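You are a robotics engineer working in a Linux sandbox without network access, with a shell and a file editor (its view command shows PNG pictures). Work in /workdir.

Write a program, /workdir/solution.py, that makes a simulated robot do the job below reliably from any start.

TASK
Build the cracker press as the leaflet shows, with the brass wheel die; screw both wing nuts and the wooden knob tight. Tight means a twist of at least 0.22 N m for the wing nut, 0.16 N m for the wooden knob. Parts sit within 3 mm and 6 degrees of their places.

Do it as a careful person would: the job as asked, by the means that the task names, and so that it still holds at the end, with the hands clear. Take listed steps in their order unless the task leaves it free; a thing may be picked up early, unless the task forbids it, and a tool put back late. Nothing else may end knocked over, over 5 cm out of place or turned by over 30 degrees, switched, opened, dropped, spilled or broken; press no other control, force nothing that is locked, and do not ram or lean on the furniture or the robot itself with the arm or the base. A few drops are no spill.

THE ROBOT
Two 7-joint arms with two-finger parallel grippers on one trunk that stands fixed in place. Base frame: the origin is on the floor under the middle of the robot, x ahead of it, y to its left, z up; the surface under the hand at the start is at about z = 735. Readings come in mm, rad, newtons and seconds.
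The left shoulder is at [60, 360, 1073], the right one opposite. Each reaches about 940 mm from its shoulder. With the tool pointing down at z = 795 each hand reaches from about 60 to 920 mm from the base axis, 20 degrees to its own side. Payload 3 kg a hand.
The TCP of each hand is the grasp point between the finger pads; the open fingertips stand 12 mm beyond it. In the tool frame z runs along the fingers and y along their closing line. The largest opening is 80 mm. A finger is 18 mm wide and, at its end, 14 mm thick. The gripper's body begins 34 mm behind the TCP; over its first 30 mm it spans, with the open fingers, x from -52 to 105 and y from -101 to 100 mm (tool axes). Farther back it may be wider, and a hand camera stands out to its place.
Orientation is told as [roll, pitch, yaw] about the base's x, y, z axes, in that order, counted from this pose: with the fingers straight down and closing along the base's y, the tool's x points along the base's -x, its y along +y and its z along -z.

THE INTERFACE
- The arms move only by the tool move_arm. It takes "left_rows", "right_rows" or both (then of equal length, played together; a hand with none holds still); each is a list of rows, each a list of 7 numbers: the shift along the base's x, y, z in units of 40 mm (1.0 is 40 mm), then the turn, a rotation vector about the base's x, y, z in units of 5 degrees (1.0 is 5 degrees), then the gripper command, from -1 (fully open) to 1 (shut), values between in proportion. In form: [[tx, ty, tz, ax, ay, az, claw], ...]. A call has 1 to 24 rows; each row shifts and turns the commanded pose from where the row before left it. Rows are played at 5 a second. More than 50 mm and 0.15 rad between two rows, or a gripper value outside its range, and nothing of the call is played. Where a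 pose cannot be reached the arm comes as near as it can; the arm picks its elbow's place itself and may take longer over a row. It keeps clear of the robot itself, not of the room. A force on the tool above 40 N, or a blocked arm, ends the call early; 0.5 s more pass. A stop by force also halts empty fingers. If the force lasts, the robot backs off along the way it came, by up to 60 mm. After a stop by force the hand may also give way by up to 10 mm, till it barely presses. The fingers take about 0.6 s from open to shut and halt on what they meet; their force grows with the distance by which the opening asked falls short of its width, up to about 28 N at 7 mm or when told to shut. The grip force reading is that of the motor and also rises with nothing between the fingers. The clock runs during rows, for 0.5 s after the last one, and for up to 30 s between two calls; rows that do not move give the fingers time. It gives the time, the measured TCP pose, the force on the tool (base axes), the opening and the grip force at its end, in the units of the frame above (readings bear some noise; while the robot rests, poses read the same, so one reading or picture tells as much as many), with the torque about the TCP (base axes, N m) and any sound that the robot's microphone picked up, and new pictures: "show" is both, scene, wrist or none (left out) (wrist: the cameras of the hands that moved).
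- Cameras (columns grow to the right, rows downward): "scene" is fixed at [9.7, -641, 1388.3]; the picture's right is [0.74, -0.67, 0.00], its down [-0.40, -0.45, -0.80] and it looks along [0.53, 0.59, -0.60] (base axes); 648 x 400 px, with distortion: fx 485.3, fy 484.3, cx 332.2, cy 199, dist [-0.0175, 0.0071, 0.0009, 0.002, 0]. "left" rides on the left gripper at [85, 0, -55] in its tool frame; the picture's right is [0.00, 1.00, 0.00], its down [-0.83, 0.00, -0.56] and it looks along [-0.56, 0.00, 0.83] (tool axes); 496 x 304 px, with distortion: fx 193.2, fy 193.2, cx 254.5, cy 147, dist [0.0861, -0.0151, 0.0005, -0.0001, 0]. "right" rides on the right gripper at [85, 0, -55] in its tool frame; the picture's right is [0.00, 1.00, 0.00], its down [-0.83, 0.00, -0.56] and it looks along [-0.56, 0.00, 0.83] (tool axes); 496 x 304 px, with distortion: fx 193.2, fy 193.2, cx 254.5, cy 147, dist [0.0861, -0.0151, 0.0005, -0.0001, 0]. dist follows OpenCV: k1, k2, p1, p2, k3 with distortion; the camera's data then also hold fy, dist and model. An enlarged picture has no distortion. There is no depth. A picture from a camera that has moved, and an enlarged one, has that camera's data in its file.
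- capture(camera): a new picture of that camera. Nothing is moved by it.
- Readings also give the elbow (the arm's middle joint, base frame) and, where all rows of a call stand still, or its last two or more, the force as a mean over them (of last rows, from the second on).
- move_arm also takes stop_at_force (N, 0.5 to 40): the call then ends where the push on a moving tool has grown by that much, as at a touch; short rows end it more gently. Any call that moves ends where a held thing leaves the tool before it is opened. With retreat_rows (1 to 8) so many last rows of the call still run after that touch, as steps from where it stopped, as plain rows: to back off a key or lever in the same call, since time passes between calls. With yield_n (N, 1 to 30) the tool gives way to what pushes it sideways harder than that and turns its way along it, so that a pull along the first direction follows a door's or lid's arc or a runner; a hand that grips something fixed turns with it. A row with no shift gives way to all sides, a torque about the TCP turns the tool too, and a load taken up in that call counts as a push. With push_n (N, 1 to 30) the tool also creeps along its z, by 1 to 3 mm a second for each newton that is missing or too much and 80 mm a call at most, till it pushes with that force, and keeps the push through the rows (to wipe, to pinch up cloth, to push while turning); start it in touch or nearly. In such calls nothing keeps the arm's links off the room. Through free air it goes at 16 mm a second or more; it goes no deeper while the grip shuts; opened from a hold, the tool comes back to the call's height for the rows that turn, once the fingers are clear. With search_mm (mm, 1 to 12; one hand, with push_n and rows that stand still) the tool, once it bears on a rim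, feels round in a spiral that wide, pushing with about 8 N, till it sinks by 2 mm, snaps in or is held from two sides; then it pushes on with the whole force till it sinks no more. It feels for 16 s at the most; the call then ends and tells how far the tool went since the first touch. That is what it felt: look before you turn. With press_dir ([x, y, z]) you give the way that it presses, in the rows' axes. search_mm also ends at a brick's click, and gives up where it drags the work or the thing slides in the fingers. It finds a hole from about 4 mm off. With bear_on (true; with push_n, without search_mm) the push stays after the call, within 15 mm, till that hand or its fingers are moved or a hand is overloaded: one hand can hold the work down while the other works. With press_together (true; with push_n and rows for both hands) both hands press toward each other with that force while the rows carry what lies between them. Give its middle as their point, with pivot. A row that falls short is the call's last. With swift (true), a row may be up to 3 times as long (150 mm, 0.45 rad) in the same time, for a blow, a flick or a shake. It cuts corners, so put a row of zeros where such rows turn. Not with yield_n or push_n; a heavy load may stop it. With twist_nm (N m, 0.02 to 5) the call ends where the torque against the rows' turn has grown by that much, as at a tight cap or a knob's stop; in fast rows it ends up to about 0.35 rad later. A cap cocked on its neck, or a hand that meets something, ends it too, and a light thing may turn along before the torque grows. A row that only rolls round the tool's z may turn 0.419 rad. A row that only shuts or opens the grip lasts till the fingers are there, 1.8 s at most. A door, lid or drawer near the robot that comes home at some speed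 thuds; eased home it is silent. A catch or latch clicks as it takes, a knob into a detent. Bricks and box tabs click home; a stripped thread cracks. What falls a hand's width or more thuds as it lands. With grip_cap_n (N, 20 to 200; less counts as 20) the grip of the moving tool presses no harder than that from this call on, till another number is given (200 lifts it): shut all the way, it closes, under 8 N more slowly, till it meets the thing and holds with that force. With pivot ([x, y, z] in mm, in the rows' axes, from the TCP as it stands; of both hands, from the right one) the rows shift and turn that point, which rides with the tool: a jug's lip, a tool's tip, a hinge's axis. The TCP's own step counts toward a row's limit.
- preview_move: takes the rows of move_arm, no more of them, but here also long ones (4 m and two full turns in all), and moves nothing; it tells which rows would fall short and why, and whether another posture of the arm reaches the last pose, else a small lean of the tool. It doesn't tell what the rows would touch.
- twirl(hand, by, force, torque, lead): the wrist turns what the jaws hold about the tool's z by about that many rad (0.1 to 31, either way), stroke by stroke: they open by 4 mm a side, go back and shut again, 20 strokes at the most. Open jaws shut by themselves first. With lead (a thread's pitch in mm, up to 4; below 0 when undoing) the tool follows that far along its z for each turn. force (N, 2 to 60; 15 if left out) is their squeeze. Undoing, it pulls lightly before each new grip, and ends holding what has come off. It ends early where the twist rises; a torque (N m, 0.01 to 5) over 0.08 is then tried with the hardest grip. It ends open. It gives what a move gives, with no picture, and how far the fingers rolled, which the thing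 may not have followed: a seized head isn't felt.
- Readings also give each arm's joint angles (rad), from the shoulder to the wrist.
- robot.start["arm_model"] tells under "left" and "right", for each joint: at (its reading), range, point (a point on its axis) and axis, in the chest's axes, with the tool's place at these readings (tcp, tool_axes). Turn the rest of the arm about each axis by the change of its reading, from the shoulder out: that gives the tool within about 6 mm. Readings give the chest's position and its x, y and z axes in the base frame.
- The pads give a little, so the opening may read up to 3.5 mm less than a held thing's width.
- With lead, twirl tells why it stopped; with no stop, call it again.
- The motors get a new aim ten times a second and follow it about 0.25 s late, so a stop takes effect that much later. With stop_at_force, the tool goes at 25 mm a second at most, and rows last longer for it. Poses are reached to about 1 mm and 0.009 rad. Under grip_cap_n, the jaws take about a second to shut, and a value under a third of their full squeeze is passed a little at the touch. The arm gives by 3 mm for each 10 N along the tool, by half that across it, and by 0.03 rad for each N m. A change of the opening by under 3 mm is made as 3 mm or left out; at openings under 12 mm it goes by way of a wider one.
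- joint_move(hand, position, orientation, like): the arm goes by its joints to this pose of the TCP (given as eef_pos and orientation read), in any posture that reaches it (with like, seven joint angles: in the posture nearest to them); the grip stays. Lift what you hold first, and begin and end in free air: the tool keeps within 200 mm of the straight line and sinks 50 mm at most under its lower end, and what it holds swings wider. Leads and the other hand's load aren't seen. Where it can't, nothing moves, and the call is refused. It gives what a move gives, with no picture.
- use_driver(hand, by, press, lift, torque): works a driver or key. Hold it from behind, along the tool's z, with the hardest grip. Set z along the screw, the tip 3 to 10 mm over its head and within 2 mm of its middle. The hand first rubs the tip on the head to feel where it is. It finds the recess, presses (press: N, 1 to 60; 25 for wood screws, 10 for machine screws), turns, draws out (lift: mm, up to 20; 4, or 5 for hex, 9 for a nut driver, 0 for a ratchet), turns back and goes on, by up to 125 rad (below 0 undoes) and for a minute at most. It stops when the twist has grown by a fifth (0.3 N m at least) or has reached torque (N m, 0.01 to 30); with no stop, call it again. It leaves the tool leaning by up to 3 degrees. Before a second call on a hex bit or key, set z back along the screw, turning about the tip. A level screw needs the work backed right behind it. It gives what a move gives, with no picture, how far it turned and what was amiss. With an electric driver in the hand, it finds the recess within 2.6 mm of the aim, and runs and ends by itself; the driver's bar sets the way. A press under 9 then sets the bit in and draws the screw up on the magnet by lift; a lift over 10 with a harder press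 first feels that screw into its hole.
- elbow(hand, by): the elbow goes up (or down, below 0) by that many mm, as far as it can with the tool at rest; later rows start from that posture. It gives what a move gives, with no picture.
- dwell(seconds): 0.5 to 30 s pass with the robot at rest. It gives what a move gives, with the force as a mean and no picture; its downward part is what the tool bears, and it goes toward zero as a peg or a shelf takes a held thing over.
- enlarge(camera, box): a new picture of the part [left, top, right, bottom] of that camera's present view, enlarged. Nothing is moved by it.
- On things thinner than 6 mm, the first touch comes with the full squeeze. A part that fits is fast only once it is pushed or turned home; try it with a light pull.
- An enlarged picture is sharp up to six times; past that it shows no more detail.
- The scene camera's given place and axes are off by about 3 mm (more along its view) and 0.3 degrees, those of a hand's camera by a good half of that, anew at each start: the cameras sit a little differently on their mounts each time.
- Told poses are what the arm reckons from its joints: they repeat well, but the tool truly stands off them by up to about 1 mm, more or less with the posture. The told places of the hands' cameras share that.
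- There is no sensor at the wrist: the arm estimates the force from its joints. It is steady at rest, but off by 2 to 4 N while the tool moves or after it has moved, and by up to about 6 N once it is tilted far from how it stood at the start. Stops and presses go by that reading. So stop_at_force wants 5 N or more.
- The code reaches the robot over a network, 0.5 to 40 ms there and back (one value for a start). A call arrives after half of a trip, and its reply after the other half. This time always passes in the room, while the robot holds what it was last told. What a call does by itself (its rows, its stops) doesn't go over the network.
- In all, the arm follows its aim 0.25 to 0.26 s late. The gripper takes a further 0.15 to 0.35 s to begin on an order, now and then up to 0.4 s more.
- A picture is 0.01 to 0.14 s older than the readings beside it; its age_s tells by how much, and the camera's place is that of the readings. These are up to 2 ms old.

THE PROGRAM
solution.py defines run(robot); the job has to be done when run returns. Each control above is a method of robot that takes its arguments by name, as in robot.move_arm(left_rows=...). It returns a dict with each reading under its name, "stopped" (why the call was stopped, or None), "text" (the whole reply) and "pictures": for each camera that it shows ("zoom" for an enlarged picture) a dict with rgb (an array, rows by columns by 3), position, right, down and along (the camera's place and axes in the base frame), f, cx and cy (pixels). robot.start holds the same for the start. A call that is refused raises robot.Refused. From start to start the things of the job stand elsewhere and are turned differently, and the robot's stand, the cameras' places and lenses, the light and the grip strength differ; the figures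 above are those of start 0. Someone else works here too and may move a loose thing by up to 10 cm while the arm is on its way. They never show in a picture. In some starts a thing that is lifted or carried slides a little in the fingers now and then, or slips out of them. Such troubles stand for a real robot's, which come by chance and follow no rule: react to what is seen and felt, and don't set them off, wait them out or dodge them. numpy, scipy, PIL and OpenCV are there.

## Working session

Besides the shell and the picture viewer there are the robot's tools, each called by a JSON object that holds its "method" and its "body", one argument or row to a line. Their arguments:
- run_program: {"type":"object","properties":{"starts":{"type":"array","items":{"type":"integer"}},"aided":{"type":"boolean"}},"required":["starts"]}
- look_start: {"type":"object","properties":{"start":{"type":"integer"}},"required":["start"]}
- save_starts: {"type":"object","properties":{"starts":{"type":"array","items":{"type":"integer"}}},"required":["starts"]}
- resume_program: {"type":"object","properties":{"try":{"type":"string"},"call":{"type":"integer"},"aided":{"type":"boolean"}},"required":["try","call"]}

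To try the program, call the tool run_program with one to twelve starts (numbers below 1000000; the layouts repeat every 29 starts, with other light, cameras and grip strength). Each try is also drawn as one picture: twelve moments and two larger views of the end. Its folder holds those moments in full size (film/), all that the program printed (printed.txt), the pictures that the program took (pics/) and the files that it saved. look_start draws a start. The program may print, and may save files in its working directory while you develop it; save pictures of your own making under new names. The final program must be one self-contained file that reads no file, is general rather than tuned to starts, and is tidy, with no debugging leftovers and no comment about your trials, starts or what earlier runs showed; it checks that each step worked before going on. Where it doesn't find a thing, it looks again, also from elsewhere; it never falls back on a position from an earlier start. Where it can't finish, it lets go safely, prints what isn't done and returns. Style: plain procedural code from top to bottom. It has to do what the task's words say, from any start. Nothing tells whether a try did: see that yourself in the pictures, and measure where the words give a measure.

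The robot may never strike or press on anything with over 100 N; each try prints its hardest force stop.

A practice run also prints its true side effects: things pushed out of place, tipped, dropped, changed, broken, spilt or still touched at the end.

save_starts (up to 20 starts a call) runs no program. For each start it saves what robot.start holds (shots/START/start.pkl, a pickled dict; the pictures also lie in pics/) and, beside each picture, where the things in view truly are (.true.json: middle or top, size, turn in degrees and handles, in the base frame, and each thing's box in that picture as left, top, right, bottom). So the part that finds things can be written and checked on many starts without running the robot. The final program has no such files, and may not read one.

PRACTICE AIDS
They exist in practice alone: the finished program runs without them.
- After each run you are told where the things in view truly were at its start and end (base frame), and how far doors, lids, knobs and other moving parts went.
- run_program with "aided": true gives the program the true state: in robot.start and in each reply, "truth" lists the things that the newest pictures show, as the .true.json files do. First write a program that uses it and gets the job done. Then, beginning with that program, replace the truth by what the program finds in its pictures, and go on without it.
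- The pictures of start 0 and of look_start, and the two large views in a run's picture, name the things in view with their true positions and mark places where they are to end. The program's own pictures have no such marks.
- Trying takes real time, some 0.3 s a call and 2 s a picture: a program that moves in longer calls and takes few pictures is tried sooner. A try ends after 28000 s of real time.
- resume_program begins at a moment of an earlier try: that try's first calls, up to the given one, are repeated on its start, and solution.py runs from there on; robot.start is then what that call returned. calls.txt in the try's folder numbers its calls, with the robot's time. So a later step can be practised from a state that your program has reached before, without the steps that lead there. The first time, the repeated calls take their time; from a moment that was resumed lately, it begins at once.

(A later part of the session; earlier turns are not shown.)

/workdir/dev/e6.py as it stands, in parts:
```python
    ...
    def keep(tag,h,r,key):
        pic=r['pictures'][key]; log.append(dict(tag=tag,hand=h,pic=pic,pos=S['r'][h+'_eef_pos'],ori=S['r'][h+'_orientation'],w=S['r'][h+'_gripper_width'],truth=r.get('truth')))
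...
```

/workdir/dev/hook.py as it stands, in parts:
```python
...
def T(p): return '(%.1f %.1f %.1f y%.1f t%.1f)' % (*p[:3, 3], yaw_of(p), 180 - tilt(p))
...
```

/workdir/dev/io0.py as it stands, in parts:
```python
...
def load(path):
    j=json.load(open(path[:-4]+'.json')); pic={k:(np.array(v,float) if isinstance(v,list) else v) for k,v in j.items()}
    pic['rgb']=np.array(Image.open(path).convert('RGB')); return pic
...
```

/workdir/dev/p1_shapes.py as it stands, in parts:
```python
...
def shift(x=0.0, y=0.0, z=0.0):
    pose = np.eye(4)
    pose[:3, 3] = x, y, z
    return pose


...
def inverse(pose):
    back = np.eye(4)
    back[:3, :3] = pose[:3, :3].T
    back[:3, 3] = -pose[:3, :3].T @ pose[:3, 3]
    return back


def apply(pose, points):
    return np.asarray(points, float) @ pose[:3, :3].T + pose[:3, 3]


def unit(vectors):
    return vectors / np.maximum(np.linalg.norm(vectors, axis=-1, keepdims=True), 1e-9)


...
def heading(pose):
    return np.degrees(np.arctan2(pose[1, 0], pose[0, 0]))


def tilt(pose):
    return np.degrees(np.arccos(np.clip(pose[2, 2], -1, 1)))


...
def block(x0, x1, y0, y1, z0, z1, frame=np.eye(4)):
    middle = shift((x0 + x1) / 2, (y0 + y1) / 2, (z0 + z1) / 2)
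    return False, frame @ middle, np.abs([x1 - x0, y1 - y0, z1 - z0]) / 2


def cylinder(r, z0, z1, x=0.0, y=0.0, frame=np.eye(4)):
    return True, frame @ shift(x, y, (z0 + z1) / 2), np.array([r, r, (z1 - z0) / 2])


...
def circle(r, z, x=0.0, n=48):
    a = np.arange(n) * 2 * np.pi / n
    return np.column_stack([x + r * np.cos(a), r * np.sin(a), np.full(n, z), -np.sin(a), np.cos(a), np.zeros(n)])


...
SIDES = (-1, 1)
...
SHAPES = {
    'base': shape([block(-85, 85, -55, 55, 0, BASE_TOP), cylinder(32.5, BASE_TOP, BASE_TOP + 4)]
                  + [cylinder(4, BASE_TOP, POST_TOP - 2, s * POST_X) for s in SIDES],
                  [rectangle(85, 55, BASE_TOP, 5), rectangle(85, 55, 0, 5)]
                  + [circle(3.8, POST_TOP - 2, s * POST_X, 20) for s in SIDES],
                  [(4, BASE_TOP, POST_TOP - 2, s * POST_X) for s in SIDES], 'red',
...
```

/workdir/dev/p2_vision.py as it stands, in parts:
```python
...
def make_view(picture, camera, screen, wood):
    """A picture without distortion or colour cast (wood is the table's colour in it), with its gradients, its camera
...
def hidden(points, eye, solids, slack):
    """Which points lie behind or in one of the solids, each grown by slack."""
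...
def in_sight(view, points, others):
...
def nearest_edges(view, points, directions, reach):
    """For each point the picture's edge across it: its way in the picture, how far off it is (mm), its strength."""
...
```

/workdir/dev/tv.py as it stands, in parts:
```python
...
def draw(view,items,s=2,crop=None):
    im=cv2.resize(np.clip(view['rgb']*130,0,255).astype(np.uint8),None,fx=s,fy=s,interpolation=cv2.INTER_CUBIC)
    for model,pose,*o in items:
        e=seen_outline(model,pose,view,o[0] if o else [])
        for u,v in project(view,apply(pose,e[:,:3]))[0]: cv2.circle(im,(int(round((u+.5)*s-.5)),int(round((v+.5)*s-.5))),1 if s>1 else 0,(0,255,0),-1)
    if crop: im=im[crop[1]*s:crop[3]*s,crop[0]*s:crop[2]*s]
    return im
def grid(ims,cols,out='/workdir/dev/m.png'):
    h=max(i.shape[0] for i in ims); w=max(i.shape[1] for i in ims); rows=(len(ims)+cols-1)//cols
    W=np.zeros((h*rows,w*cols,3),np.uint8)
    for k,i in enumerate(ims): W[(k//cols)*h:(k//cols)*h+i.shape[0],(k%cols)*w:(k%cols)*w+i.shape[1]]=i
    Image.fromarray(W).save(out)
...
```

{"method": "run_program", "body": {
  "starts": [0,10],
  "aided": true
}}

```text
start 0: the program ran to its end; ended at 100 s after 72 calls; force stops 0; side effects: cp leg1 is still touched; picture: runs/012_start0/film.png
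truly, at the start (base frame, mm): press base middle [538.0, -72.0, 830.0], turned -158.0 degrees; steel drip dish middle [539.0, 108.0, 750.0], turned -73.0 degrees; short black spacer middle [433.0, 117.0, 764.0], turned 180.0 degrees; long white spacer middle [598.0, 104.0, 786.0], turned -94.0 degrees; short black spacer middle [481.0, 228.0, 764.0], turned -152.0 degrees; long white spacer middle [658.0, 100.0, 786.0], turned -94.0 degrees; die holder middle [542.0, 229.0, 761.0], turned -94.0 degrees; red top plate middle [704.0, 224.0, 751.0], turned -83.0 degrees; brass wheel die middle [554.0, -361.0, 752.0], turned -89.0 degrees; press barrel middle [652.0, -284.0, 781.0], turned -89.0 degrees; plunger middle [622.0, -368.0, 811.0], turned -112.0 degrees; blue stop ring middle [477.0, -437.0, 748.0], turned -89.0 degrees; wing nut middle [515.0, -459.0, 749.0], turned 98.0 degrees; wing nut middle [476.0, -357.0, 751.0], turned -89.0 degrees; wooden knob middle [585.0, -447.0, 761.0], turned 83.0 degrees; press parts tray middle [559.0, 193.0, 747.0], turned -94.0 degrees
truly, at the end (base frame, mm): press base middle [538.0, -72.0, 830.0], turned -158.0 degrees; steel drip dish middle [539.0, 108.0, 750.0], turned -73.0 degrees; short black spacer middle [486.0, -92.0, 776.0], turned 169.0 degrees; long white spacer middle [598.0, 104.0, 786.0], turned -94.0 degrees; short black spacer middle [590.0, -52.0, 961.0], turned 149.0 degrees; long white spacer middle [658.0, 100.0, 786.0], turned -94.0 degrees; die holder middle [542.0, 229.0, 761.0], turned -94.0 degrees; red top plate middle [704.0, 224.0, 751.0], turned -83.0 degrees; brass wheel die middle [554.0, -361.0, 752.0], turned -89.0 degrees; press barrel middle [652.0, -284.0, 781.0], turned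 -89.0 degrees; plunger middle [622.0, -368.0, 811.0], turned -112.0 degrees; blue stop ring middle [477.0, -437.0, 748.0], turned -89.0 degrees; wing nut middle [515.0, -459.0, 749.0], turned 98.0 degrees; wing nut middle [476.0, -357.0, 751.0], turned -89.0 degrees; wooden knob middle [585.0, -447.0, 761.0], turned 83.0 degrees; press fittings tray middle [574.0, -360.0, 741.0], turned -89.0 degrees
Traceback (most recent call last):
  File "solution.py", line 1004, in run
    install(step); checkpoint(k)
    ~~~~~~~^^^^^^
  File "solution.py", line 924, in install
    insert(hand, step)
    ~~~~~~^^^^^^^^^^^^
  File "solution.py", line 904, in insert
    raise Setback(f'the {kind} does not go on')
<run_path>.Setback: the black spacer does not go on

start 10: the program ran to its end; ended at 158 s after 112 calls; force stops 0; side effects: cp holder is still touched; picture: runs/012_start10/film.png
truly, at the start (base frame, mm): press base middle [623.0, -6.0, 830.0], turned -137.0 degrees; steel drip dish middle [520.0, 165.0, 750.0], turned -90.0 degrees; short black spacer middle [479.0, 230.0, 764.0], turned -131.0 degrees; long white spacer middle [650.0, 155.0, 786.0], turned -90.0 degrees; short black spacer middle [756.0, 139.0, 758.0], turned 64.0 degrees; long white spacer middle [710.0, 155.0, 786.0], turned -90.0 degrees; die holder middle [585.0, 275.0, 761.0], turned -90.0 degrees; red top plate middle [727.0, 263.0, 752.0], turned -27.0 degrees; brass wheel die middle [555.0, -288.0, 752.0], turned -73.0 degrees; press barrel middle [642.0, -178.0, 781.0], turned 171.0 degrees; plunger middle [648.0, -335.0, 811.0], turned 44.0 degrees; blue stop ring middle [536.0, -404.0, 748.0], turned 164.0 degrees; wing nut middle [457.0, -236.0, 751.0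], turned -73.0 degrees; wing nut middle [465.0, -287.0, 749.0], turned -17.0 degrees; wooden knob middle [587.0, -360.0, 761.0], turned -73.0 degrees; press fittings tray middle [574.0, -283.0, 741.0], turned -73.0 degrees
truly, at the end (base frame, mm): press base middle [623.0, -6.0, 830.0], turned -137.0 degrees; steel drip dish middle [622.0, -8.0, 762.0], turned -67.0 degrees; short black spacer middle [663.0, 32.0, 776.0], turned -140.0 degrees; long white spacer middle [650.0, 155.0, 786.0], turned -90.0 degrees; short black spacer middle [582.0, -44.0, 776.0], turned 39.0 degrees; long white spacer middle [710.0, 155.0, 786.0], turned -90.0 degrees; die holder middle [624.0, -8.0, 950.0], turned -138.0 degrees; red top plate middle [727.0, 263.0, 752.0], turned -27.0 degrees; brass wheel die middle [555.0, -288.0, 752.0], turned -73.0 degrees; press barrel middle [642.0, -178.0, 781.0], turned 171.0 degrees; plunger middle [648.0, -335.0, 811.0], turned 44.0 degrees; blue stop ring middle [536.0, -404.0, 748.0], turned 164.0 degrees; wing nut middle [457.0, -236.0, 751.0], turned -73.0 degrees; wing nut middle [465.0, -287.0, 749.0], turned -17.0 degrees; wooden knob middle [587.0, -360.0, 761.0], turned -73.0 degrees; cracker press leaflet middle [891.0, -74.0, 868.0], turned -87.0 degrees
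Traceback (most recent call last):
  File "solution.py", line 1004, in run
    install(step); checkpoint(k)
    ~~~~~~~^^^^^^
  File "solution.py", line 924, in install
    insert(hand, step)
    ~~~~~~^^^^^^^^^^^^
  File "solution.py", line 904, in insert
    raise Setback(f'the {kind} does not go on')
<run_path>.Setback: the holder does not go on
```

```bash
cd /workdir; cut -c1-190 runs/012_start0/log.txt | sed -n '4,200p' | grep -v " find "
```

```text
[3 1s] fit#2 fingers [1] (-1.8 0.4 1.2 h0.0 t0.0) moved [-4.8  0.4  1.2] s0.94 
[5 3s]    mv r 5 (500.0 -200.1 1046.1 y-0.2 t14.8) w79.9 F [ 0.7 -0.3  0.1] Mz0.03 q7 16   
[7 3s] fit#3 fingers [3] (-1.2 -0.2 2.2 h-0.0 t0.0) moved [ 1.8 -0.2  2.2] s0.94 
[7 3s] fit#4 fingers [3] (-1.2 -0.2 2.2 h-0.0 t0.0) moved [-1.2 -0.2  2.2] s0.94 
[7 3s] fit#5 fingers [3] (-1.2 -0.2 2.2 h-0.0 t0.0) moved [-4.2 -0.2  2.2] s0.94 
[9 5s]    mv l 8 (610.2 380.8 1040.4 y-0.1 t15.0) w79.9 F [-0.9  1.1 -0.3] Mz0.18 q7 -3   
[11 8s]    mv r 8 (610.2 -380.8 1040.1 y-0.2 t15.1) w79.9 F [ 0.3  0.9 -0.3] Mz0.15 q7 -2   
[13 9s]    mv l 7 (719.2 219.5 1039.4 y0.2 t12.1) w79.9 F [-1.3  1.9 -1.9] Mz0.15 q7 11   
[15 11s]    mv r 7 (720.1 -219.1 1040.0 y0.5 t12.4) w79.9 F [ 2.3 -0.3 -0.1] Mz0.21 q7 12   
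[16 11s] ==== checkpoint stock real 45
[16 11s] plan_grasp -> (np.float64(5.9), 'left') cpu 0.3
[17 38s]    mv r 11 (460.4 -429.7 1030.1 y-0.1 t0.2) w79.9 F [ 2.1 -0.9 -1. ] Mz0.11 q7 -8   
[18 42s]    mv l 13 (433.6 116.4 913.5 y-80.0 t0.3) w79.9 F [-0.1  0.3 -0.2] Mz0.19 q7 -47   
[19 42s] fit#6 black spacer [9] (434.1 114.6 736.2 h-0.0 t0.0) moved [ 0.7 -1.9 -5.2] s0.92 err [ 1.1 -2.4 -4.8] yaw 180 tilt 0
[20 43s]    mv l 7 (434.3 115.6 820.7 y-79.9 t0.2) w33.8 F [ 0.4 -0.5  0.3] Mz0.16 q7 -41   
[21 43s] fit#7 black spacer [9, 10] (434.1 116.0 739.4 h-0.0 t0.0) moved [0.  1.4 3.2] s0.89 err [ 1.1 -1.  -1.6] yaw 180 tilt 0
[22 45s]    mv l 3 (434.0 115.5 800.8 y-79.9 t0.2) w33.8 F [-0.2  0.6  0.7] Mz0.25 q7 -39   
[23 46s]    mv l 4 (433.9 115.6 782.1 y-79.9 t0.4) w33.8 F [1.5 0.5 1. ] Mz0.23 q7 -38 {'stop_at_force': 7.0}  
[23 46s] feel left -> 0.5 cpu 0.0
[24 47s]    mv l 1 (433.9 115.6 782.1 y-79.9 t0.4) w17.0 F [1.7 0.3 0.6] Mz0.23 q7 -38   
[25 49s]    mv l 5 (433.9 116.1 812.3 y-79.9 t0.3) w17.0 F [ 0.  -0.7 -0.7] Mz0.26 q7 -40   
[26 52s]    mv l 15 (486.9 -94.9 994.7 y-92.5 t0.2) w17.0 F [ 0.   1.  -1.2] Mz0.26 q7 -40   
[27 52s] fit#8 base [11] (538.2 -71.1 735.4 h22.2 t0.0) moved [ 0.5  1.2 -1. ] s0.76 err [ 0.2  0.9 -0.1] yaw -158 tilt 0
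[27 52s] fit#9 black spacer [11] (487.1 -94.9 952.8 h-12.5 t0.7) moved [-0.4  0.2 -0.8] s0.77 err [ 0.  -1.6 -0.2] yaw 167 tilt 1
[28 54s]    mv l 4 (486.6 -92.5 980.4 y-93.1 t0.5) w17.0 F [-0.5  0.6  0.3] Mz0.23 q7 -40   
[30 54s] fit#10 black spacer [12, 13] (487.1 -91.8 938.7 h-13.2 t0.5) moved [ 0.2  0.2 -0.2] s0.77 err [ 0.8 -0.7 -0.3] yaw 166 tilt 1
[30 54s] fit#11 base [12, 13] (538.8 -71.4 735.3 h22.0 t0.0) moved [ 0.5 -0.3 -0.1] s0.76 err [ 0.8  0.6 -0.2] yaw -158 tilt 0
[31 55s]    mv l 3 (486.7 -93.2 972.1 y-93.1 t0.8) w17.0 F [-1.   0.  -0.5] Mz0.30 q7 -41   
[32 57s]    mv l 8 (486.6 -93.9 957.8 y-92.6 t0.8) w17.0 F [ 0.   0.3 -0.2] Mz0.18 q7 -39 {'stop_at_force': 7.0}  
[32 57s] feel left -> 0.7 cpu 0.0
[33 60s]    mv l 13 (486.5 -93.5 896.9 y-92.7 t0.9) w17.0 F [ 1.2 -4.   0.5] Mz0.27 q7 -38 {'stop_at_force': 7.0}  
[33 60s] feel left -> 0.4 cpu 0.0
[34 62s]    mv l 1 (486.6 -93.6 896.4 y-92.6 t1.1) w29.0 F [0.5 0.5 0.1] Mz0.29 q7 -38   thud
[35 63s]    mv l 5 (486.8 -91.4 946.7 y-92.6 t1.1) w29.0 F [ 1.2  0.3 -1.3] Mz0.21 q7 -39   
[36 63s] fit#12 black spacer [14] (486.8 -93.1 751.3 h-13.0 t0.0) moved [ 0.1 -0.8  1. ] s0.89 err [ 0.8 -1.1 -1.7] yaw 169 tilt 0
[36 63s] ==== checkpoint 0 real 115
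[36 63s] plan_grasp -> (np.float64(5.7), 'left') cpu 0.3
[37 66s]    mv l 11 (480.0 227.6 913.7 y-30.4 t0.2) w29.0 F [-0.6  1.4 -0.1] Mz0.14 q7 -13   
[38 66s] fit#13 black spacer [15] (482.6 226.7 737.4 h-0.0 t0.0) moved [ 1.7 -1.  -4.5] s0.84 err [ 1.6 -1.3 -3.6] yaw -152 tilt 0
[39 68s]    mv l 7 (482.1 226.1 820.9 y-29.8 t0.1) w34.1 F [-0.4  1.1 -0.5] Mz0.23 q7 -9   
[40 68s] fit#14 black spacer [15, 16] (482.2 227.4 739.6 h0.0 t0.0) moved [-0.4  0.7  2.3] s0.83 err [ 1.2 -0.6 -1.4] yaw -152 tilt 0
[41 69s]    mv l 3 (482.6 227.6 801.5 y-29.8 t0.1) w34.1 F [ 0.5  1.7 -0.5] Mz0.19 q7 -8   
[42 71s]    mv l 4 (482.6 227.5 782.6 y-30.3 t0.2) w34.1 F [0.4 0.4 0.7] Mz0.27 q7 -9 {'stop_at_force': 7.0}  
[42 71s] feel left -> 0.4 cpu 0.0
[43 72s]    mv l 1 (482.6 227.4 782.6 y-30.3 t0.2) w17.3 F [0.7 0.3 0.6] Mz0.27 q7 -9   
[44 73s]    mv l 5 (482.4 227.8 812.3 y-30.2 t0.2) w17.3 F [0.  0.7 0.1] Mz0.22 q7 -10   
[45 77s]    mv l 16 (590.0 -51.6 994.1 y-88.3 t0.2) w17.3 F [-0.1  0.8  0. ] Mz0.18 q7 -45   
[46 77s] fit#15 base [17] (538.2 -73.5 734.5 h20.7 t0.0) moved [-1.3 -1.8 -0.7] s0.67 err [ 0.2 -1.5 -1. ] yaw -158 tilt 0
[46 77s] fit#16 black spacer [17] (589.5 -52.1 951.4 h-58.0 t0.3) moved [-0.6 -0.3 -0.2] s0.79 err [ 0.6 -2.2 -0.6] yaw 150 tilt 1
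[47 78s]    mv l 4 (591.4 -52.1 980.5 y-89.8 t0.1) w17.3 F [-0.1  0.3 -0.2] Mz0.29 q7 -46   
[49 78s] fit#17 black spacer [18, 19] (591.1 -52.2 938.0 h-59.5 t0.4) moved [ 0.3  0.1 -0.3] s0.79 err [ 0.  -1.4 -1. ] yaw 149 tilt 1
[49 78s] fit#18 base [18, 19] (538.2 -73.4 734.4 h20.8 t0.0) moved [ 0.   0.1 -0.1] s0.73 err [ 0.2 -1.4 -1.1] yaw -158 tilt 0
[50 80s]    mv l 3 (590.5 -53.2 972.0 y-89.4 t0.5) w17.3 F [-0.4  1.4  0. ] Mz0.23 q7 -45   
[51 82s]    mv l 8 (590.8 -52.8 965.9 y-89.4 t0.6) w17.3 F [-0.4  1.   0.9] Mz0.31 q7 -45 {'stop_at_force': 7.0} STOP stopped in row 6 (left hand): the force on the tool changed by as much a
[51 82s] feel left -> 8.0 cpu 0.0
[52 83s]    mv l 3 (591.4 -53.6 979.7 y-89.4 t0.6) w17.3 F [0.6 1.5 0. ] Mz0.20 q7 -45   
[54 83s] fit#19 black spacer [20, 21] (590.9 -53.4 937.3 h-59.1 t0.8) moved [ 0.7 -0.  -0.1] s0.78 err [-0.1 -1.7 -0.7] yaw 149 tilt 1
[54 83s] fit#20 base [20, 21] (538.2 -73.5 734.5 h21.0 t0.0) moved [-0.1 -0.1  0.1] s0.74 err [ 0.2 -1.5 -1. ] yaw -158 tilt 0
[55 84s]    mv l 3 (591.3 -53.5 972.6 y-89.4 t1.2) w17.3 F [-0.4  1.  -0.5] Mz0.13 q7 -46   
[56 86s]    mv l 8 (590.9 -52.6 966.1 y-89.4 t1.2) w17.3 F [0.3 0.6 0.3] Mz0.27 q7 -46 {'stop_at_force': 7.0} STOP stopped in row 7 (left hand): the force on the tool changed by as much as w
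[56 86s] feel left -> 8.2 cpu 0.0
[57 87s]    mv l 3 (591.0 -54.2 980.0 y-89.4 t1.7) w17.3 F [0.  0.9 0.2] Mz0.26 q7 -46   
[59 87s] fit#21 black spacer [22, 23] (590.5 -54.6 937.6 h-59.1 t0.0) moved [0.2 0.1 0. ] s0.78 err [ 0.5 -1.6 -0.4] yaw 149 tilt 1
[59 87s] fit#22 base [22, 23] (538.2 -73.6 734.5 h20.9 t0.0) moved [ 0.1 -0.1 -0. ] s0.71 err [ 0.2 -1.6 -1. ] yaw -158 tilt 0
[60 88s]    mv l 3 (591.0 -52.4 970.9 y-89.5 t1.6) w17.3 F [ 0.3  0.5 -0.4] Mz0.27 q7 -46   
[61 90s]    mv l 7 (590.8 -52.9 966.0 y-89.4 t1.7) w17.3 F [ 0.   0.2 -1. ] Mz0.23 q7 -46 {'stop_at_force': 7.0} STOP stopped in row 6 (left hand): the force on the tool changed by as much a
[61 90s] feel left -> 8.1 cpu 0.0
[62 91s]    mv l 3 (590.8 -52.7 979.6 y-89.4 t1.7) w17.3 F [-0.6 -0.1 -0.5] Mz0.33 q7 -46   
[64 91s] fit#23 black spacer [24, 25] (590.3 -52.3 937.3 h-59.1 t1.1) moved [ 0.8  0.1 -0.1] s0.79 err [ 0.3 -1.8 -0.7] yaw 149 tilt 1
[64 91s] fit#24 base [24, 25] (538.0 -73.6 734.4 h20.9 t0.0) moved [-0.2 -0.1 -0.1] s0.73 err [ 0.  -1.6 -1.1] yaw -158 tilt 0
[65 92s]    mv l 3 (591.6 -53.7 971.9 y-89.4 t2.7) w17.3 F [0.1 0.6 0.5] Mz0.39 q7 -47   
[66 94s]    mv l 8 (591.0 -53.1 966.5 y-89.4 t2.7) w17.3 F [ 0.9 -0.1  0.3] Mz0.32 q7 -47 {'stop_at_force': 7.0} STOP stopped in row 7 (left hand): the force on the tool changed by as much a
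[66 94s] feel left -> 8.8 cpu 0.0
[67 95s]    mv l 3 (590.1 -53.8 979.4 y-89.4 t2.7) w17.3 F [ 0.2  0.2 -0.5] Mz0.21 q7 -47   
[69 95s] fit#25 black spacer [26, 27] (589.7 -53.7 937.2 h-59.1 t0.7) moved [ 0.5  0.  -0.1] s0.80 err [-0.3 -1.  -0.8] yaw 149 tilt 1
[69 95s] fit#26 base [26, 27] (538.1 -73.6 734.4 h20.9 t0.0) moved [0.1 0.1 0. ] s0.72 err [ 0.1 -1.6 -1.1] yaw -158 tilt 0
[70 97s]    mv l 3 (591.3 -53.2 971.9 y-89.5 t3.1) w17.3 F [1.  0.3 0.3] Mz0.39 q7 -47   
[71 98s]    mv l 8 (591.6 -53.0 965.7 y-89.4 t3.8) w17.3 F [ 1.2  0.4 -1. ] Mz0.22 q7 -47 {'stop_at_force': 7.0} STOP stopped in row 7 (left hand): the force on the tool changed by as much a
[71 98s] feel left -> 8.1 cpu 0.0
[72 100s]    mv l 3 (590.9 -53.3 980.0 y-89.9 t3.3) w17.3 F [ 1.6 -0.1 -1.3] Mz0.19 q7 -48   
[72 100s] ==== checkpoint fail real 187
```

```bash
cd /workdir/dev; cat >> tv.py <<'E'
def run_dir(r): return glob.glob('/workdir/runs/%s*'%r)[0]
def V(r,i): return make_view(*pickle.load(open(run_dir(r)+'/v/%03d.pkl'%i,'rb')))
def F(r): return pickle.load(open(run_dir(r)+'/fits.pkl','rb'))
def show(r,specs,cols=2,s=2,out='/workdir/dev/m.png'):
    """specs: list of (view id, [fit numbers])"""
    f=F(r); grid([draw(V(r,i),[(SHAPES[f[k]['kind']],f[k]['out'],f[k]['others']) for k in ks],s) for i,ks in specs],cols,out)
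E
python -c "
from tv import *
show('012_start0',[(12,[10,11]),(13,[10,11]),(18,[17,18]),(19,[17,18])])"; head -12 ../runs/012_start0/calls.txt | cut -c1-200; tail -2 ../runs/012_start0/calls.txt | cut -c1-200
```

```text
1 1.4 s move_arm
2 1.4 s capture
3 1.4 s enlarge
4 1.5 s capture
5 3.0 s move_arm
6 3.0 s capture
7 3.0 s enlarge
8 3.2 s capture
9 5.3 s move_arm
10 5.3 s capture
11 7.5 s move_arm
12 7.5 s capture
71 98.5 s move_arm
72 99.6 s move_arm
```

View /workdir/dev/m.png

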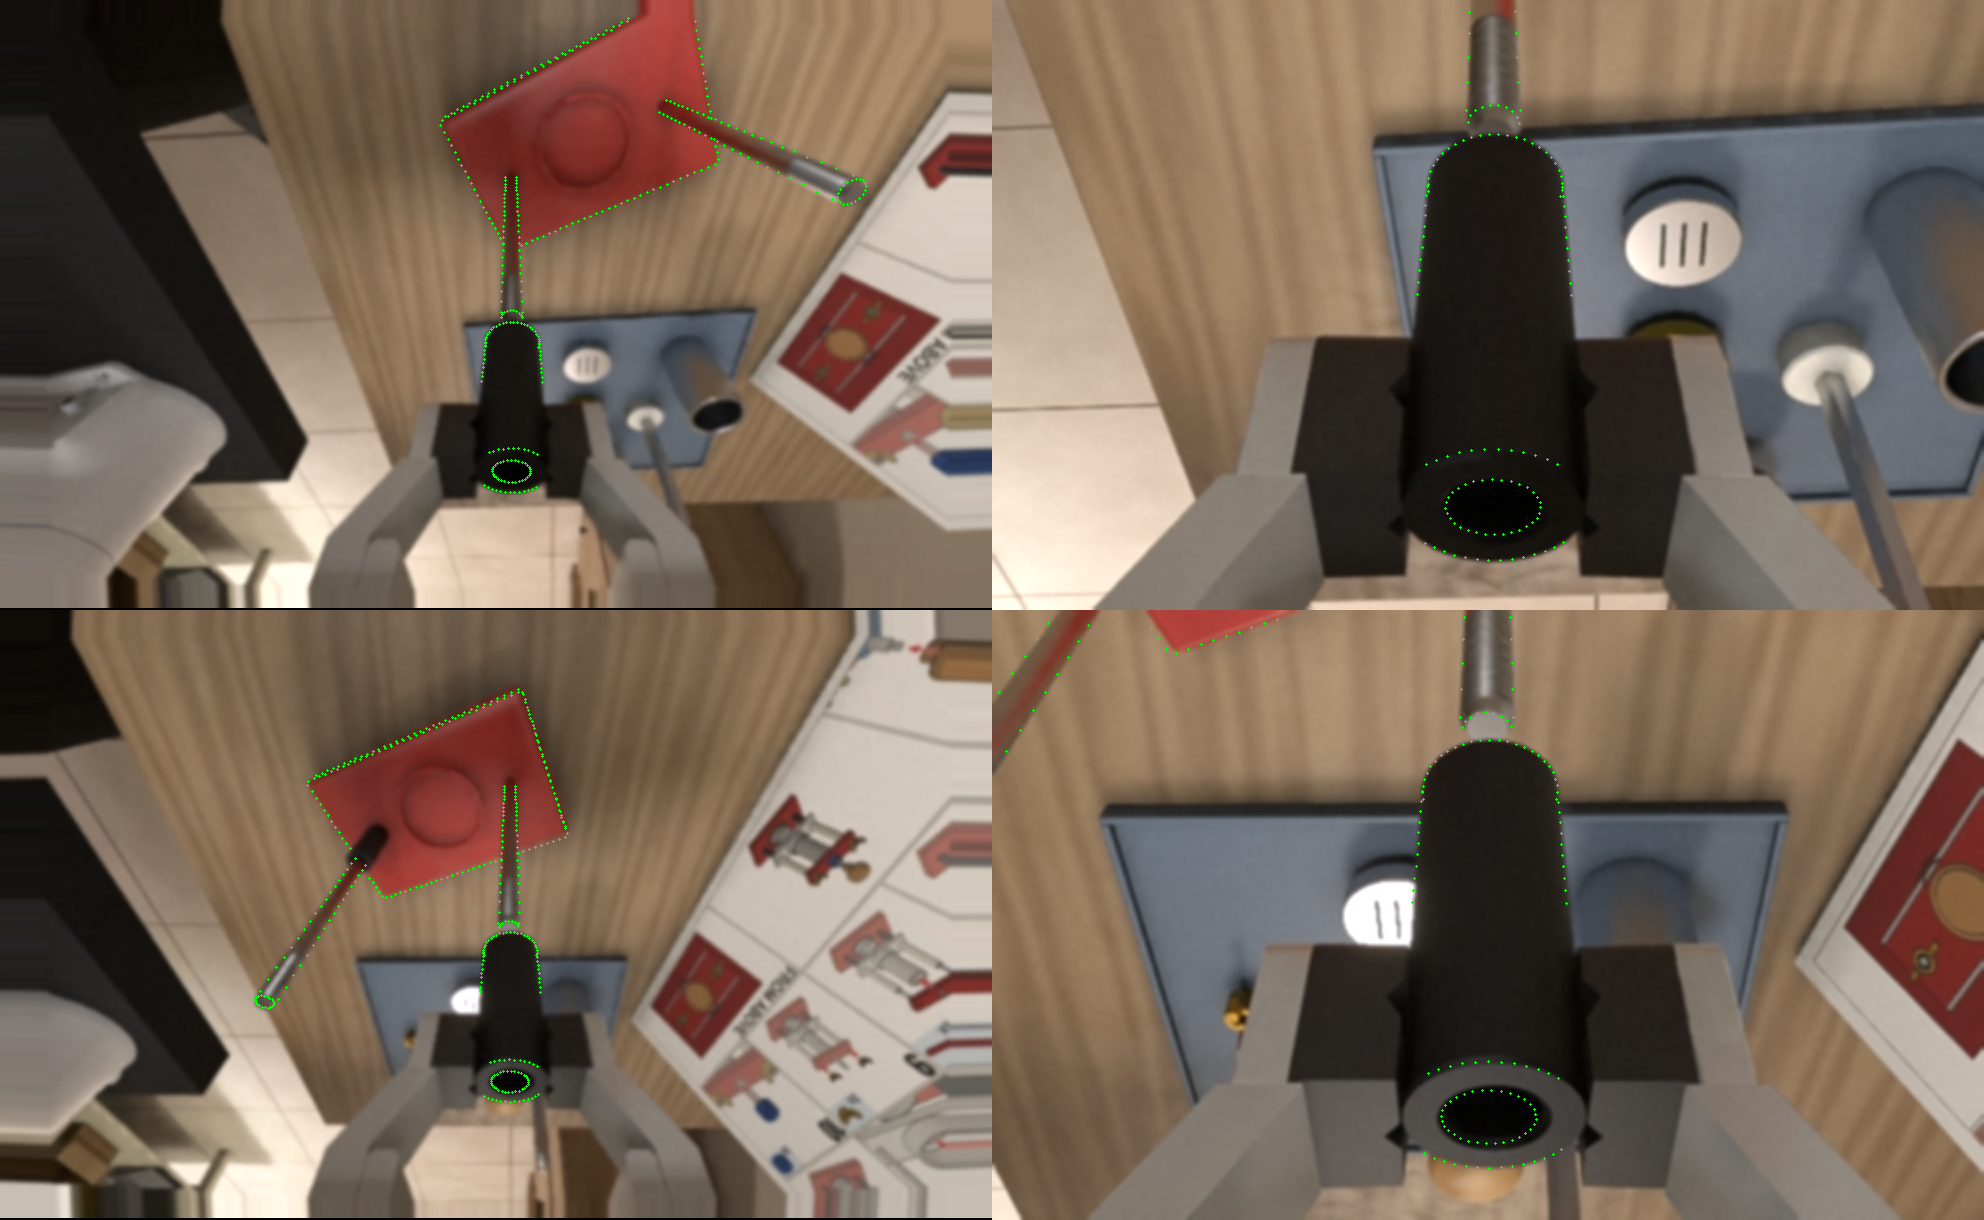

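```bash
cd /workdir/dev; cut -c1-170 ../runs/012_start10/log.txt | grep -E "fit#.*(base|dish|holder)|STOP" | cut -c1-150 | head -40; python -c "
from tv import *
f=F('012_start10')
ks=[k for k,x in enumerate(f) if x['kind']=='dish']; print(ks,[f[k]['views'] for k in ks])
k=ks[-2]; k2=ks[-1]; h=[k for k,x in enumerate(f) if x['kind']=='holder']
show('012_start10',[(f[k]['views'][1],[k,k+1]),(f[k2]['views'][0],[k2,k+1]),(f[h[3]]['views'][1],[h[3],h[3]+1]),(f[h[1]]['views'][1],[h[1]])])"
```

```text
[27 52s] fit#8 base [11] (622.7 -6.6 735.3 h44.3 t0.0) moved [ 1.   0.5 -1.3] s0.62 err [-0.3 -0.6 -0.2] yaw -137 tilt 0
[30 54s] fit#11 base [12, 13] (622.5 -6.8 735.3 h44.3 t0.0) moved [-0.1 -0.2 -0. ] s0.63 err [-0.5 -0.8 -0.2] yaw -137 tilt 0
[46 77s] fit#15 base [17] (622.6 -7.6 734.5 h41.6 t0.0) moved [-0.5 -0.6 -0.9] s0.63 err [-0.4 -1.6 -1. ] yaw -137 tilt 0
[49 78s] fit#18 base [18, 19] (622.2 -8.0 733.9 h41.6 t0.0) moved [-0.4 -0.4 -0.6] s0.63 err [-0.8 -2.  -1.6] yaw -137 tilt 0
[58 96s] fit#20 dish [21] (520.7 165.2 735.5 h0.0 t0.0) moved [ 1.9  0.6 -3.8] s0.67 err [ 0.7  0.2 -5.5] yaw -90 tilt 0
[60 98s] fit#21 dish [21, 22] (520.2 164.8 740.8 h0.0 t0.0) moved [-0.6 -0.4  5.4] s0.66 err [ 0.2 -0.2 -0.2] yaw -90 tilt 0
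[66 107s] fit#22 base [23] (622.8 -6.7 735.1 h42.7 t0.0) moved [1.4 0.5 1.2] s0.73 err [-0.2 -0.7 -0.4] yaw -137 tilt 0
[66 107s] fit#23 dish [23] (622.8 -6.1 937.1 h21.8 t1.0) moved [-1.8 -0.2  1.1] s0.62 err [ 0.7  1.8 -0.9] yaw -68 tilt 0
[69 111s] fit#24 dish [24, 25] (622.8 -6.9 765.9 h22.3 t0.4) moved [-0.4  0.3  0. ] s0.61 err [ 0.8  2.  -1.1] yaw -68 tilt 1
[69 111s] fit#25 base [24, 25] (622.6 -6.5 735.4 h42.9 t0.0) moved [-0.3  0.1  0.4] s0.85 err [-0.4 -0.5 -0.1] yaw -137 tilt 0
[75 117s] fit#26 dish [26] (622.0 -8.2 753.1 h22.9 t0.0) moved [-1.2 -1.3  2.7] s0.92 err [ 0.  -0.2  0.1] yaw -67 tilt 0
[78 125s] fit#27 holder [27] (583.9 275.3 748.4 h90.0 t0.4) moved [1.1 0.5 0.7] s0.73 err [-1.1  0.2 -0.1] yaw -90 tilt 0
[80 127s] fit#28 holder [27, 28] (584.5 275.4 749.0 h90.0 t0.3) moved [ 0.1 -0.5  0.6] s0.76 err [-0.5  0.3  0.5] yaw -90 tilt 0
[86 136s] fit#29 base [29] (623.3 -7.2 734.6 h42.6 t0.0) moved [ 0.1 -1.  -0.8] s0.88 err [ 0.3 -1.2 -0.9] yaw -137 tilt 0
[86 136s] fit#30 holder [29] (621.8 -7.2 951.2 h43.5 t0.3) moved [-0.3  0.  -0. ] s0.81 err [-0.2  0.8 -0.3] yaw -137 tilt 0
[89 138s] fit#31 holder [30, 31] (624.1 -6.5 937.4 h42.4 t0.3) moved [-0.  0. -0.] s0.81 err [ 0.1  0.5 -0.1] yaw -138 tilt 0
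[89 138s] fit#32 base [30, 31] (624.0 -7.3 734.4 h42.6 t0.0) moved [ 0.7 -0.1 -0.3] s0.85 err [ 1.  -1.3 -1.1] yaw -137 tilt 0
[91 140s]    mv l 8 (624.3 -7.6 949.4 y-102.8 t0.4) w57.0 F [1.2 0.7 1.6] Mz-0.03 q7 -63 {'stop_at_force': 7.0} STOP stopped in row 6 (left hand): the
[94 141s] fit#33 holder [32, 33] (623.9 -6.1 937.4 h42.9 t1.3) moved [ 0.4 -0.1 -0. ] s0.84 err [-0.1  0.6 -0.1] yaw -137 tilt 1
[94 141s] fit#34 base [32, 33] (623.7 -7.5 734.5 h42.6 t0.0) moved [-0.4 -0.3  0.1] s0.80 err [ 0.7 -1.5 -1. ] yaw -137 tilt 0
[96 144s]    mv l 7 (623.7 -7.3 949.4 y-102.4 t1.3) w57.0 F [ 0.  -0.1  0.9] Mz-0.13 q7 -63 {'stop_at_force': 7.0} STOP stopped in row 5 (left hand): 
[99 145s] fit#35 holder [34, 35] (623.3 -7.3 937.1 h42.6 t0.9) moved [ 0.2 -0.  -0. ] s0.81 err [ 0.4  0.5 -0.4] yaw -138 tilt 1
[99 145s] fit#36 base [34, 35] (623.9 -7.2 734.5 h42.6 t0.0) moved [0.2 0.3 0.1] s0.74 err [ 0.9 -1.2 -1. ] yaw -137 tilt 0
[101 148s]    mv l 8 (624.5 -7.1 949.3 y-102.8 t1.6) w56.8 F [0.2 0.4 0.8] Mz-0.12 q7 -64 {'stop_at_force': 7.0} STOP stopped in row 6 (left hand): th
[104 149s] fit#37 holder [36, 37] (623.9 -7.1 936.6 h42.6 t0.5) moved [ 0.2 -0.1  0.1] s0.82 err [-0.1  0.8  0.1] yaw -138 tilt 0
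[104 149s] fit#38 base [36, 37] (623.9 -7.5 734.4 h42.6 t0.0) moved [ 0.1 -0.3 -0.1] s0.77 err [ 0.9 -1.5 -1.1] yaw -137 tilt 0
[106 152s]    mv l 8 (624.3 -6.8 949.2 y-102.8 t2.4) w56.8 F [-0.7  0.   1.1] Mz0.12 q7 -65 {'stop_at_force': 7.0} STOP stopped in row 6 (left hand): 
[109 153s] fit#39 holder [38, 39] (623.8 -6.6 937.4 h42.8 t1.0) moved [ 0.2 -0.1 -0.1] s0.82 err [-0.3  0.2 -0.1] yaw -138 tilt 1
[109 153s] fit#40 base [38, 39] (624.0 -7.3 734.6 h42.6 t0.0) moved [0.1 0.2 0.2] s0.80 err [ 1.  -1.3 -0.9] yaw -137 tilt 0
[111 156s]    mv l 8 (624.0 -7.1 949.4 y-102.9 t2.8) w56.8 F [0.  0.1 0.9] Mz0.05 q7 -65 {'stop_at_force': 7.0} STOP stopped in row 6 (left hand): the
[20, 21, 23, 24, 26] [[21], [21, 22], [23], [24, 25], [26]]
```

View /workdir/dev/m.png

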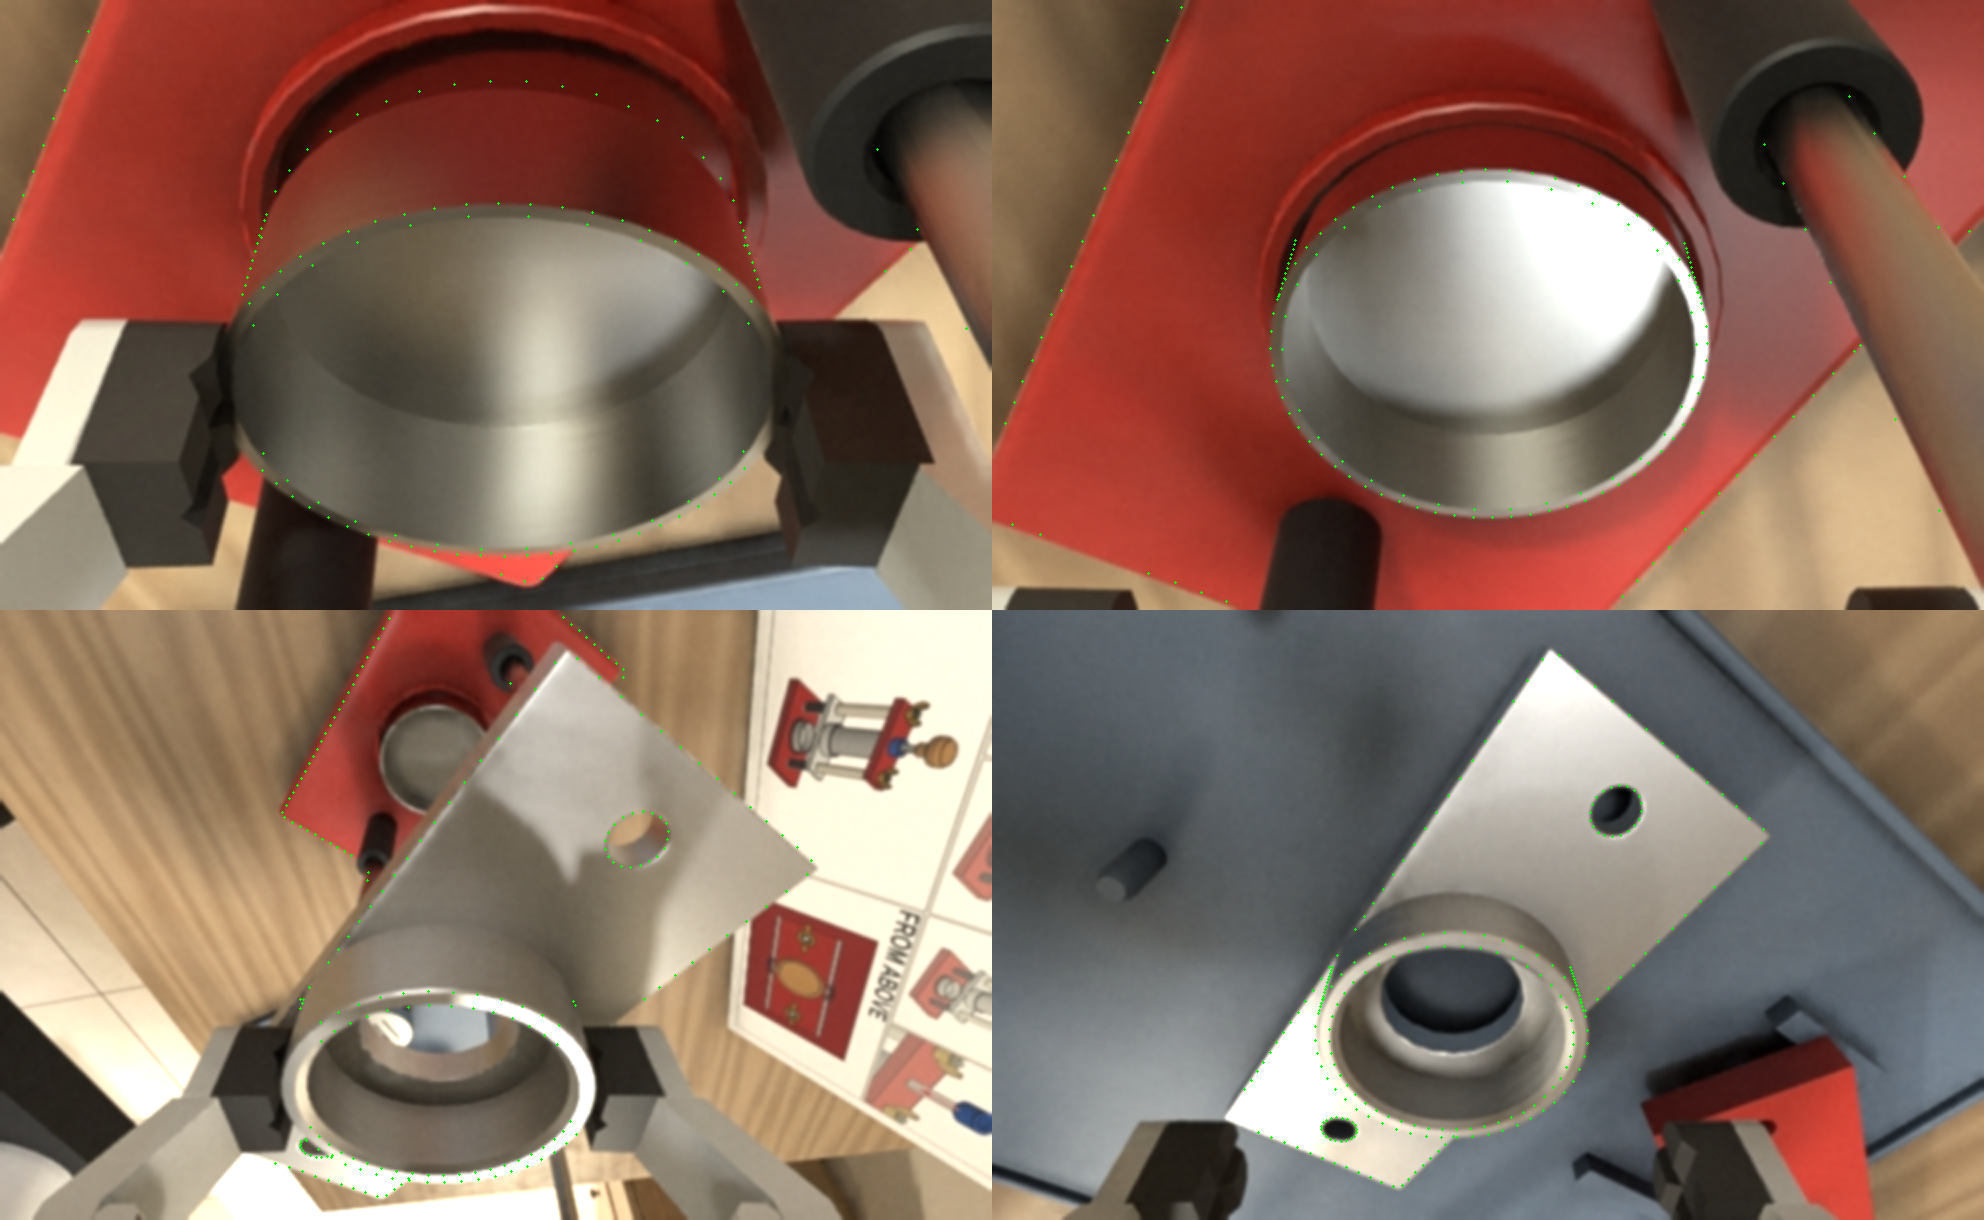

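```bash
cd /workdir/dev; cat > ba.py <<'E'
from tv import *
def mot(x,pivot,axes=np.eye(3)):
    m=shift(*(pivot+axes@x[:3])); m[:3,:3]=Rotation.from_rotvec(axes@x[3:]).as_matrix(); return m@shift(*-pivot)
def moved_view(v,M):
    w=dict(v); w['matrix']=v['matrix']@inverse(M); w['eye']=apply(M,v['eye']); return w
def ba(make,dims,sig,groups,iters=6,reach=(2.5,1.5,1,1,1,1),cam_sig=(0.3,0.002),view_sig=(0.15,0.0005),verbose=True):
    """groups: list of dict(pose, free(6), obs=[(view,toolpose,others,camkey)])"""
    names=list(dims); d=np.array([dims[n] for n in names],float); d0=d.copy()
    cams=sorted({o[3] for g in groups for o in g['obs']}); idx={}; n=len(names); prior=[sig.get(k,1.0) for k in names]
    for gi,g in enumerate(groups): idx['g',gi]=n; n+=6; prior+=list(np.maximum(g['free'],1e-3)*np.repeat([1,np.pi/180],3))
    for c in cams: idx['c',c]=n; n+=6; prior+=[cam_sig[0]]*3+[cam_sig[1]]*3
    for gi,g in enumerate(groups):
        for oi in range(len(g['obs'])): idx['v',gi,oi]=n; n+=6; prior+=[view_sig[0]]*3+[view_sig[1]]*3
    prior=np.array(prior); x=np.zeros(n)
    for it in range(iters):
        H=np.diag(prior**-2.); b=-x/prior**2; res={}
        D=dict(zip(names,d0+x[:len(names)])); m=make(D)
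        for gi,g in enumerate(groups):
            i0=idx['g',gi]; P=mot(x[i0:i0+6],g['pose'][:3,3])@g['pose']; g['out']=P
            for oi,(v,Tl,others,c) in enumerate(g['obs']):
                ic=idx['c',c]; iv=idx['v',gi,oi]; w=moved_view(v,mot(x[ic:ic+6]+x[iv:iv+6],Tl[:3,3],Tl[:3,:3]))
                eye=apply(inverse(P),w['eye']); E,lab=m(eye); keep=~hidden(E[:,:3],eye,m.solids,-0.35); keep&=in_sight(w,apply(P,E[:,:3]),others)
                if keep.sum()<5: continue
                pts=apply(P,E[keep,:3]); slope,off,st,grain=nearest_edges(w,pts,E[keep,3:]@P[:3,:3].T,reach[it])
                cols=[];ii=[]
                for k,nm in enumerate(names):
                    E2=make({**D,nm:D[nm]+.01})(eye)[0]; cols.append((((E2-E)[keep,:3]@P[:3,:3].T)*slope).sum(1)/.01); ii.append(k)
                J=np.column_stack(cols+[slope,np.cross(pts-P[:3,3],slope)]+[-slope@Tl[:3,:3],-np.cross(pts-Tl[:3,3],slope)@Tl[:3,:3]]*2)
                ii+=[*range(i0,i0+6),*range(ic,ic+6),*range(iv,iv+6)]
                noise=np.hypot(.15*reach[it],.4*grain); wt=st/(1+(off/noise/1.5)**2)/noise**2*.3
                H[np.ix_(ii,ii)]+=J.T*wt@J; b[ii]+=J.T*wt@off
                for l in set(lab[keep]): q=lab[keep]==l; res.setdefault(l,[]).append(np.column_stack([off[q]/np.hypot(.3,grain[q]*.5),st[q]]))
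        x+=np.linalg.solve(H,b)
    sd=np.sqrt(np.diag(np.linalg.inv(H)))
    print({k:'%.2f±%.2f'%(d0[i]+x[i],sd[i]) for i,k in enumerate(names)})
    print({l:'rms%.2f st%.2f'%(np.sqrt(np.average(np.vstack(r)[:,0]**2,weights=np.vstack(r)[:,1]+1e-6)),np.vstack(r)[:,1].mean()) for l,r in res.items()})
    if verbose:
        for c in cams: i=idx['c',c]; print(c,x[i:i+3],np.degrees(x[i+3:i+6]))
        for g in groups: print(g['out'][:3,3],round(heading(g['out']),2),round(tilt(g['out']),2))
def seg(a,b,n):
    a,b=np.array(a,float),np.array(b,float); p=a+(np.arange(n)[:,None]+.5)/n*(b-a); return np.hstack([p,np.tile(unit(b-a),(n,1))])
def rect(x,y,z,n=20): c=[(x,y,z),(-x,y,z),(-x,-y,z),(x,-y,z),(x,y,z)]; return np.vstack([seg(a,b,n) for a,b in zip(c,c[1:])])
def flanks(eye,r,z0,z1,x=0,n=16):
    away=max(np.hypot(eye[0]-x,eye[1]),1.01*r)
    return np.vstack([seg((x+r*np.cos(a),r*np.sin(a),z0),(x+r*np.cos(a),r*np.sin(a),z1),n) for a in np.arctan2(eye[1],eye[0]-x)+np.arccos(r/away)*np.array([-1,1])])
def labelled(parts,solids):
    def m(eye):
        p=parts(eye); return np.vstack(list(p.values())),np.concatenate([[k]*len(e) for k,e in p.items()])
    m.solids=solids; return m
def tool_of(r,i):
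    pic,cam,screen,wood=pickle.load(open(run_dir(r)+'/v/%03d.pkl'%i,'rb'))
    f0,f1=screen[0][1],screen[3][1]; T=f0.copy(); T[:3,3]=(f0[:3,3]+f1[:3,3])/2; return T
E
cat > t.py <<'E'
from ba import *
def make(D):
    a,b,zt,px,pr,tz,tr,rr,rz,zb,tr2=[D[k] for k in 'a b zt px pr tz tr rr rz zb tr2'.split()]
    return labelled(lambda eye:{'top':rect(a,b,zt),'bot':rect(85,55,zb),'tip':np.vstack([circle(tr,tz,s*px,20) for s in SIDES]),
       'post':np.vstack([flanks(eye,pr,20,160,s*px) for s in SIDES]),'thread':np.vstack([flanks(eye,tr2,165,186,s*px,8) for s in SIDES]),'ring':circle(rr,rz)},
       [block(-a,a,-b,b,zb,zt)]+[cylinder(min(pr,tr2,tr),zt,tz,s*px) for s in SIDES])
groups=[]
for r in ('012_start0','012_start10'):
    f=F(r); fb=[x for x in f if x['kind']=='base']; obs=[];seen=set()
    for x in fb:
        for i in x['views']:
            if i not in seen and len(seen)<16: seen.add(i); obs.append((V(r,i),tool_of(r,i),x['others'],r))
    P=fb[0]['out'].copy(); P[2,3]=735
    groups.append(dict(pose=P,free=np.array([3,3,.5,.1,.1,3]),obs=obs))
ba(make,dict(a=84.5,b=54.5,zt=17.5,px=56,pr=4,tz=190,tr=3.5,rr=32.5,rz=22,zb=0,tr2=3.8),dict(zt=2,rz=2,tz=2),groups,cam_sig=(0.3,0.003))
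E
python t.py
```

```text
{'a': '84.84±0.08', 'b': '54.72±0.07', 'zt': '14.63±0.43', 'px': '55.93±0.05', 'pr': '3.73±0.03', 'tz': '189.88±0.39', 'tr': '3.59±0.05', 'rr': '31.38±0.05', 'rz': '19.38±0.42', 'zb': '1.86±0.84', 'tr2': '3.93±0.02'}
{np.str_('ring'): 'rms1.05 st0.80', np.str_('top'): 'rms0.94 st0.86', np.str_('tip'): 'rms1.08 st0.58', np.str_('post'): 'rms0.62 st0.88', np.str_('bot'): 'rms1.14 st0.74', np.str_('thread'): 'rms0.56 st0.92'}
012_start0 [-0.1   0.04  0.01] [-0.02  0.11  0.15]
012_start10 [-0.01 -0.42  0.01] [-0.13 -0.06  0.41]
[538.68 -71.42 735.09] 21.81 0.09
[622.9   -6.9  735.07] 42.92 0.09
```

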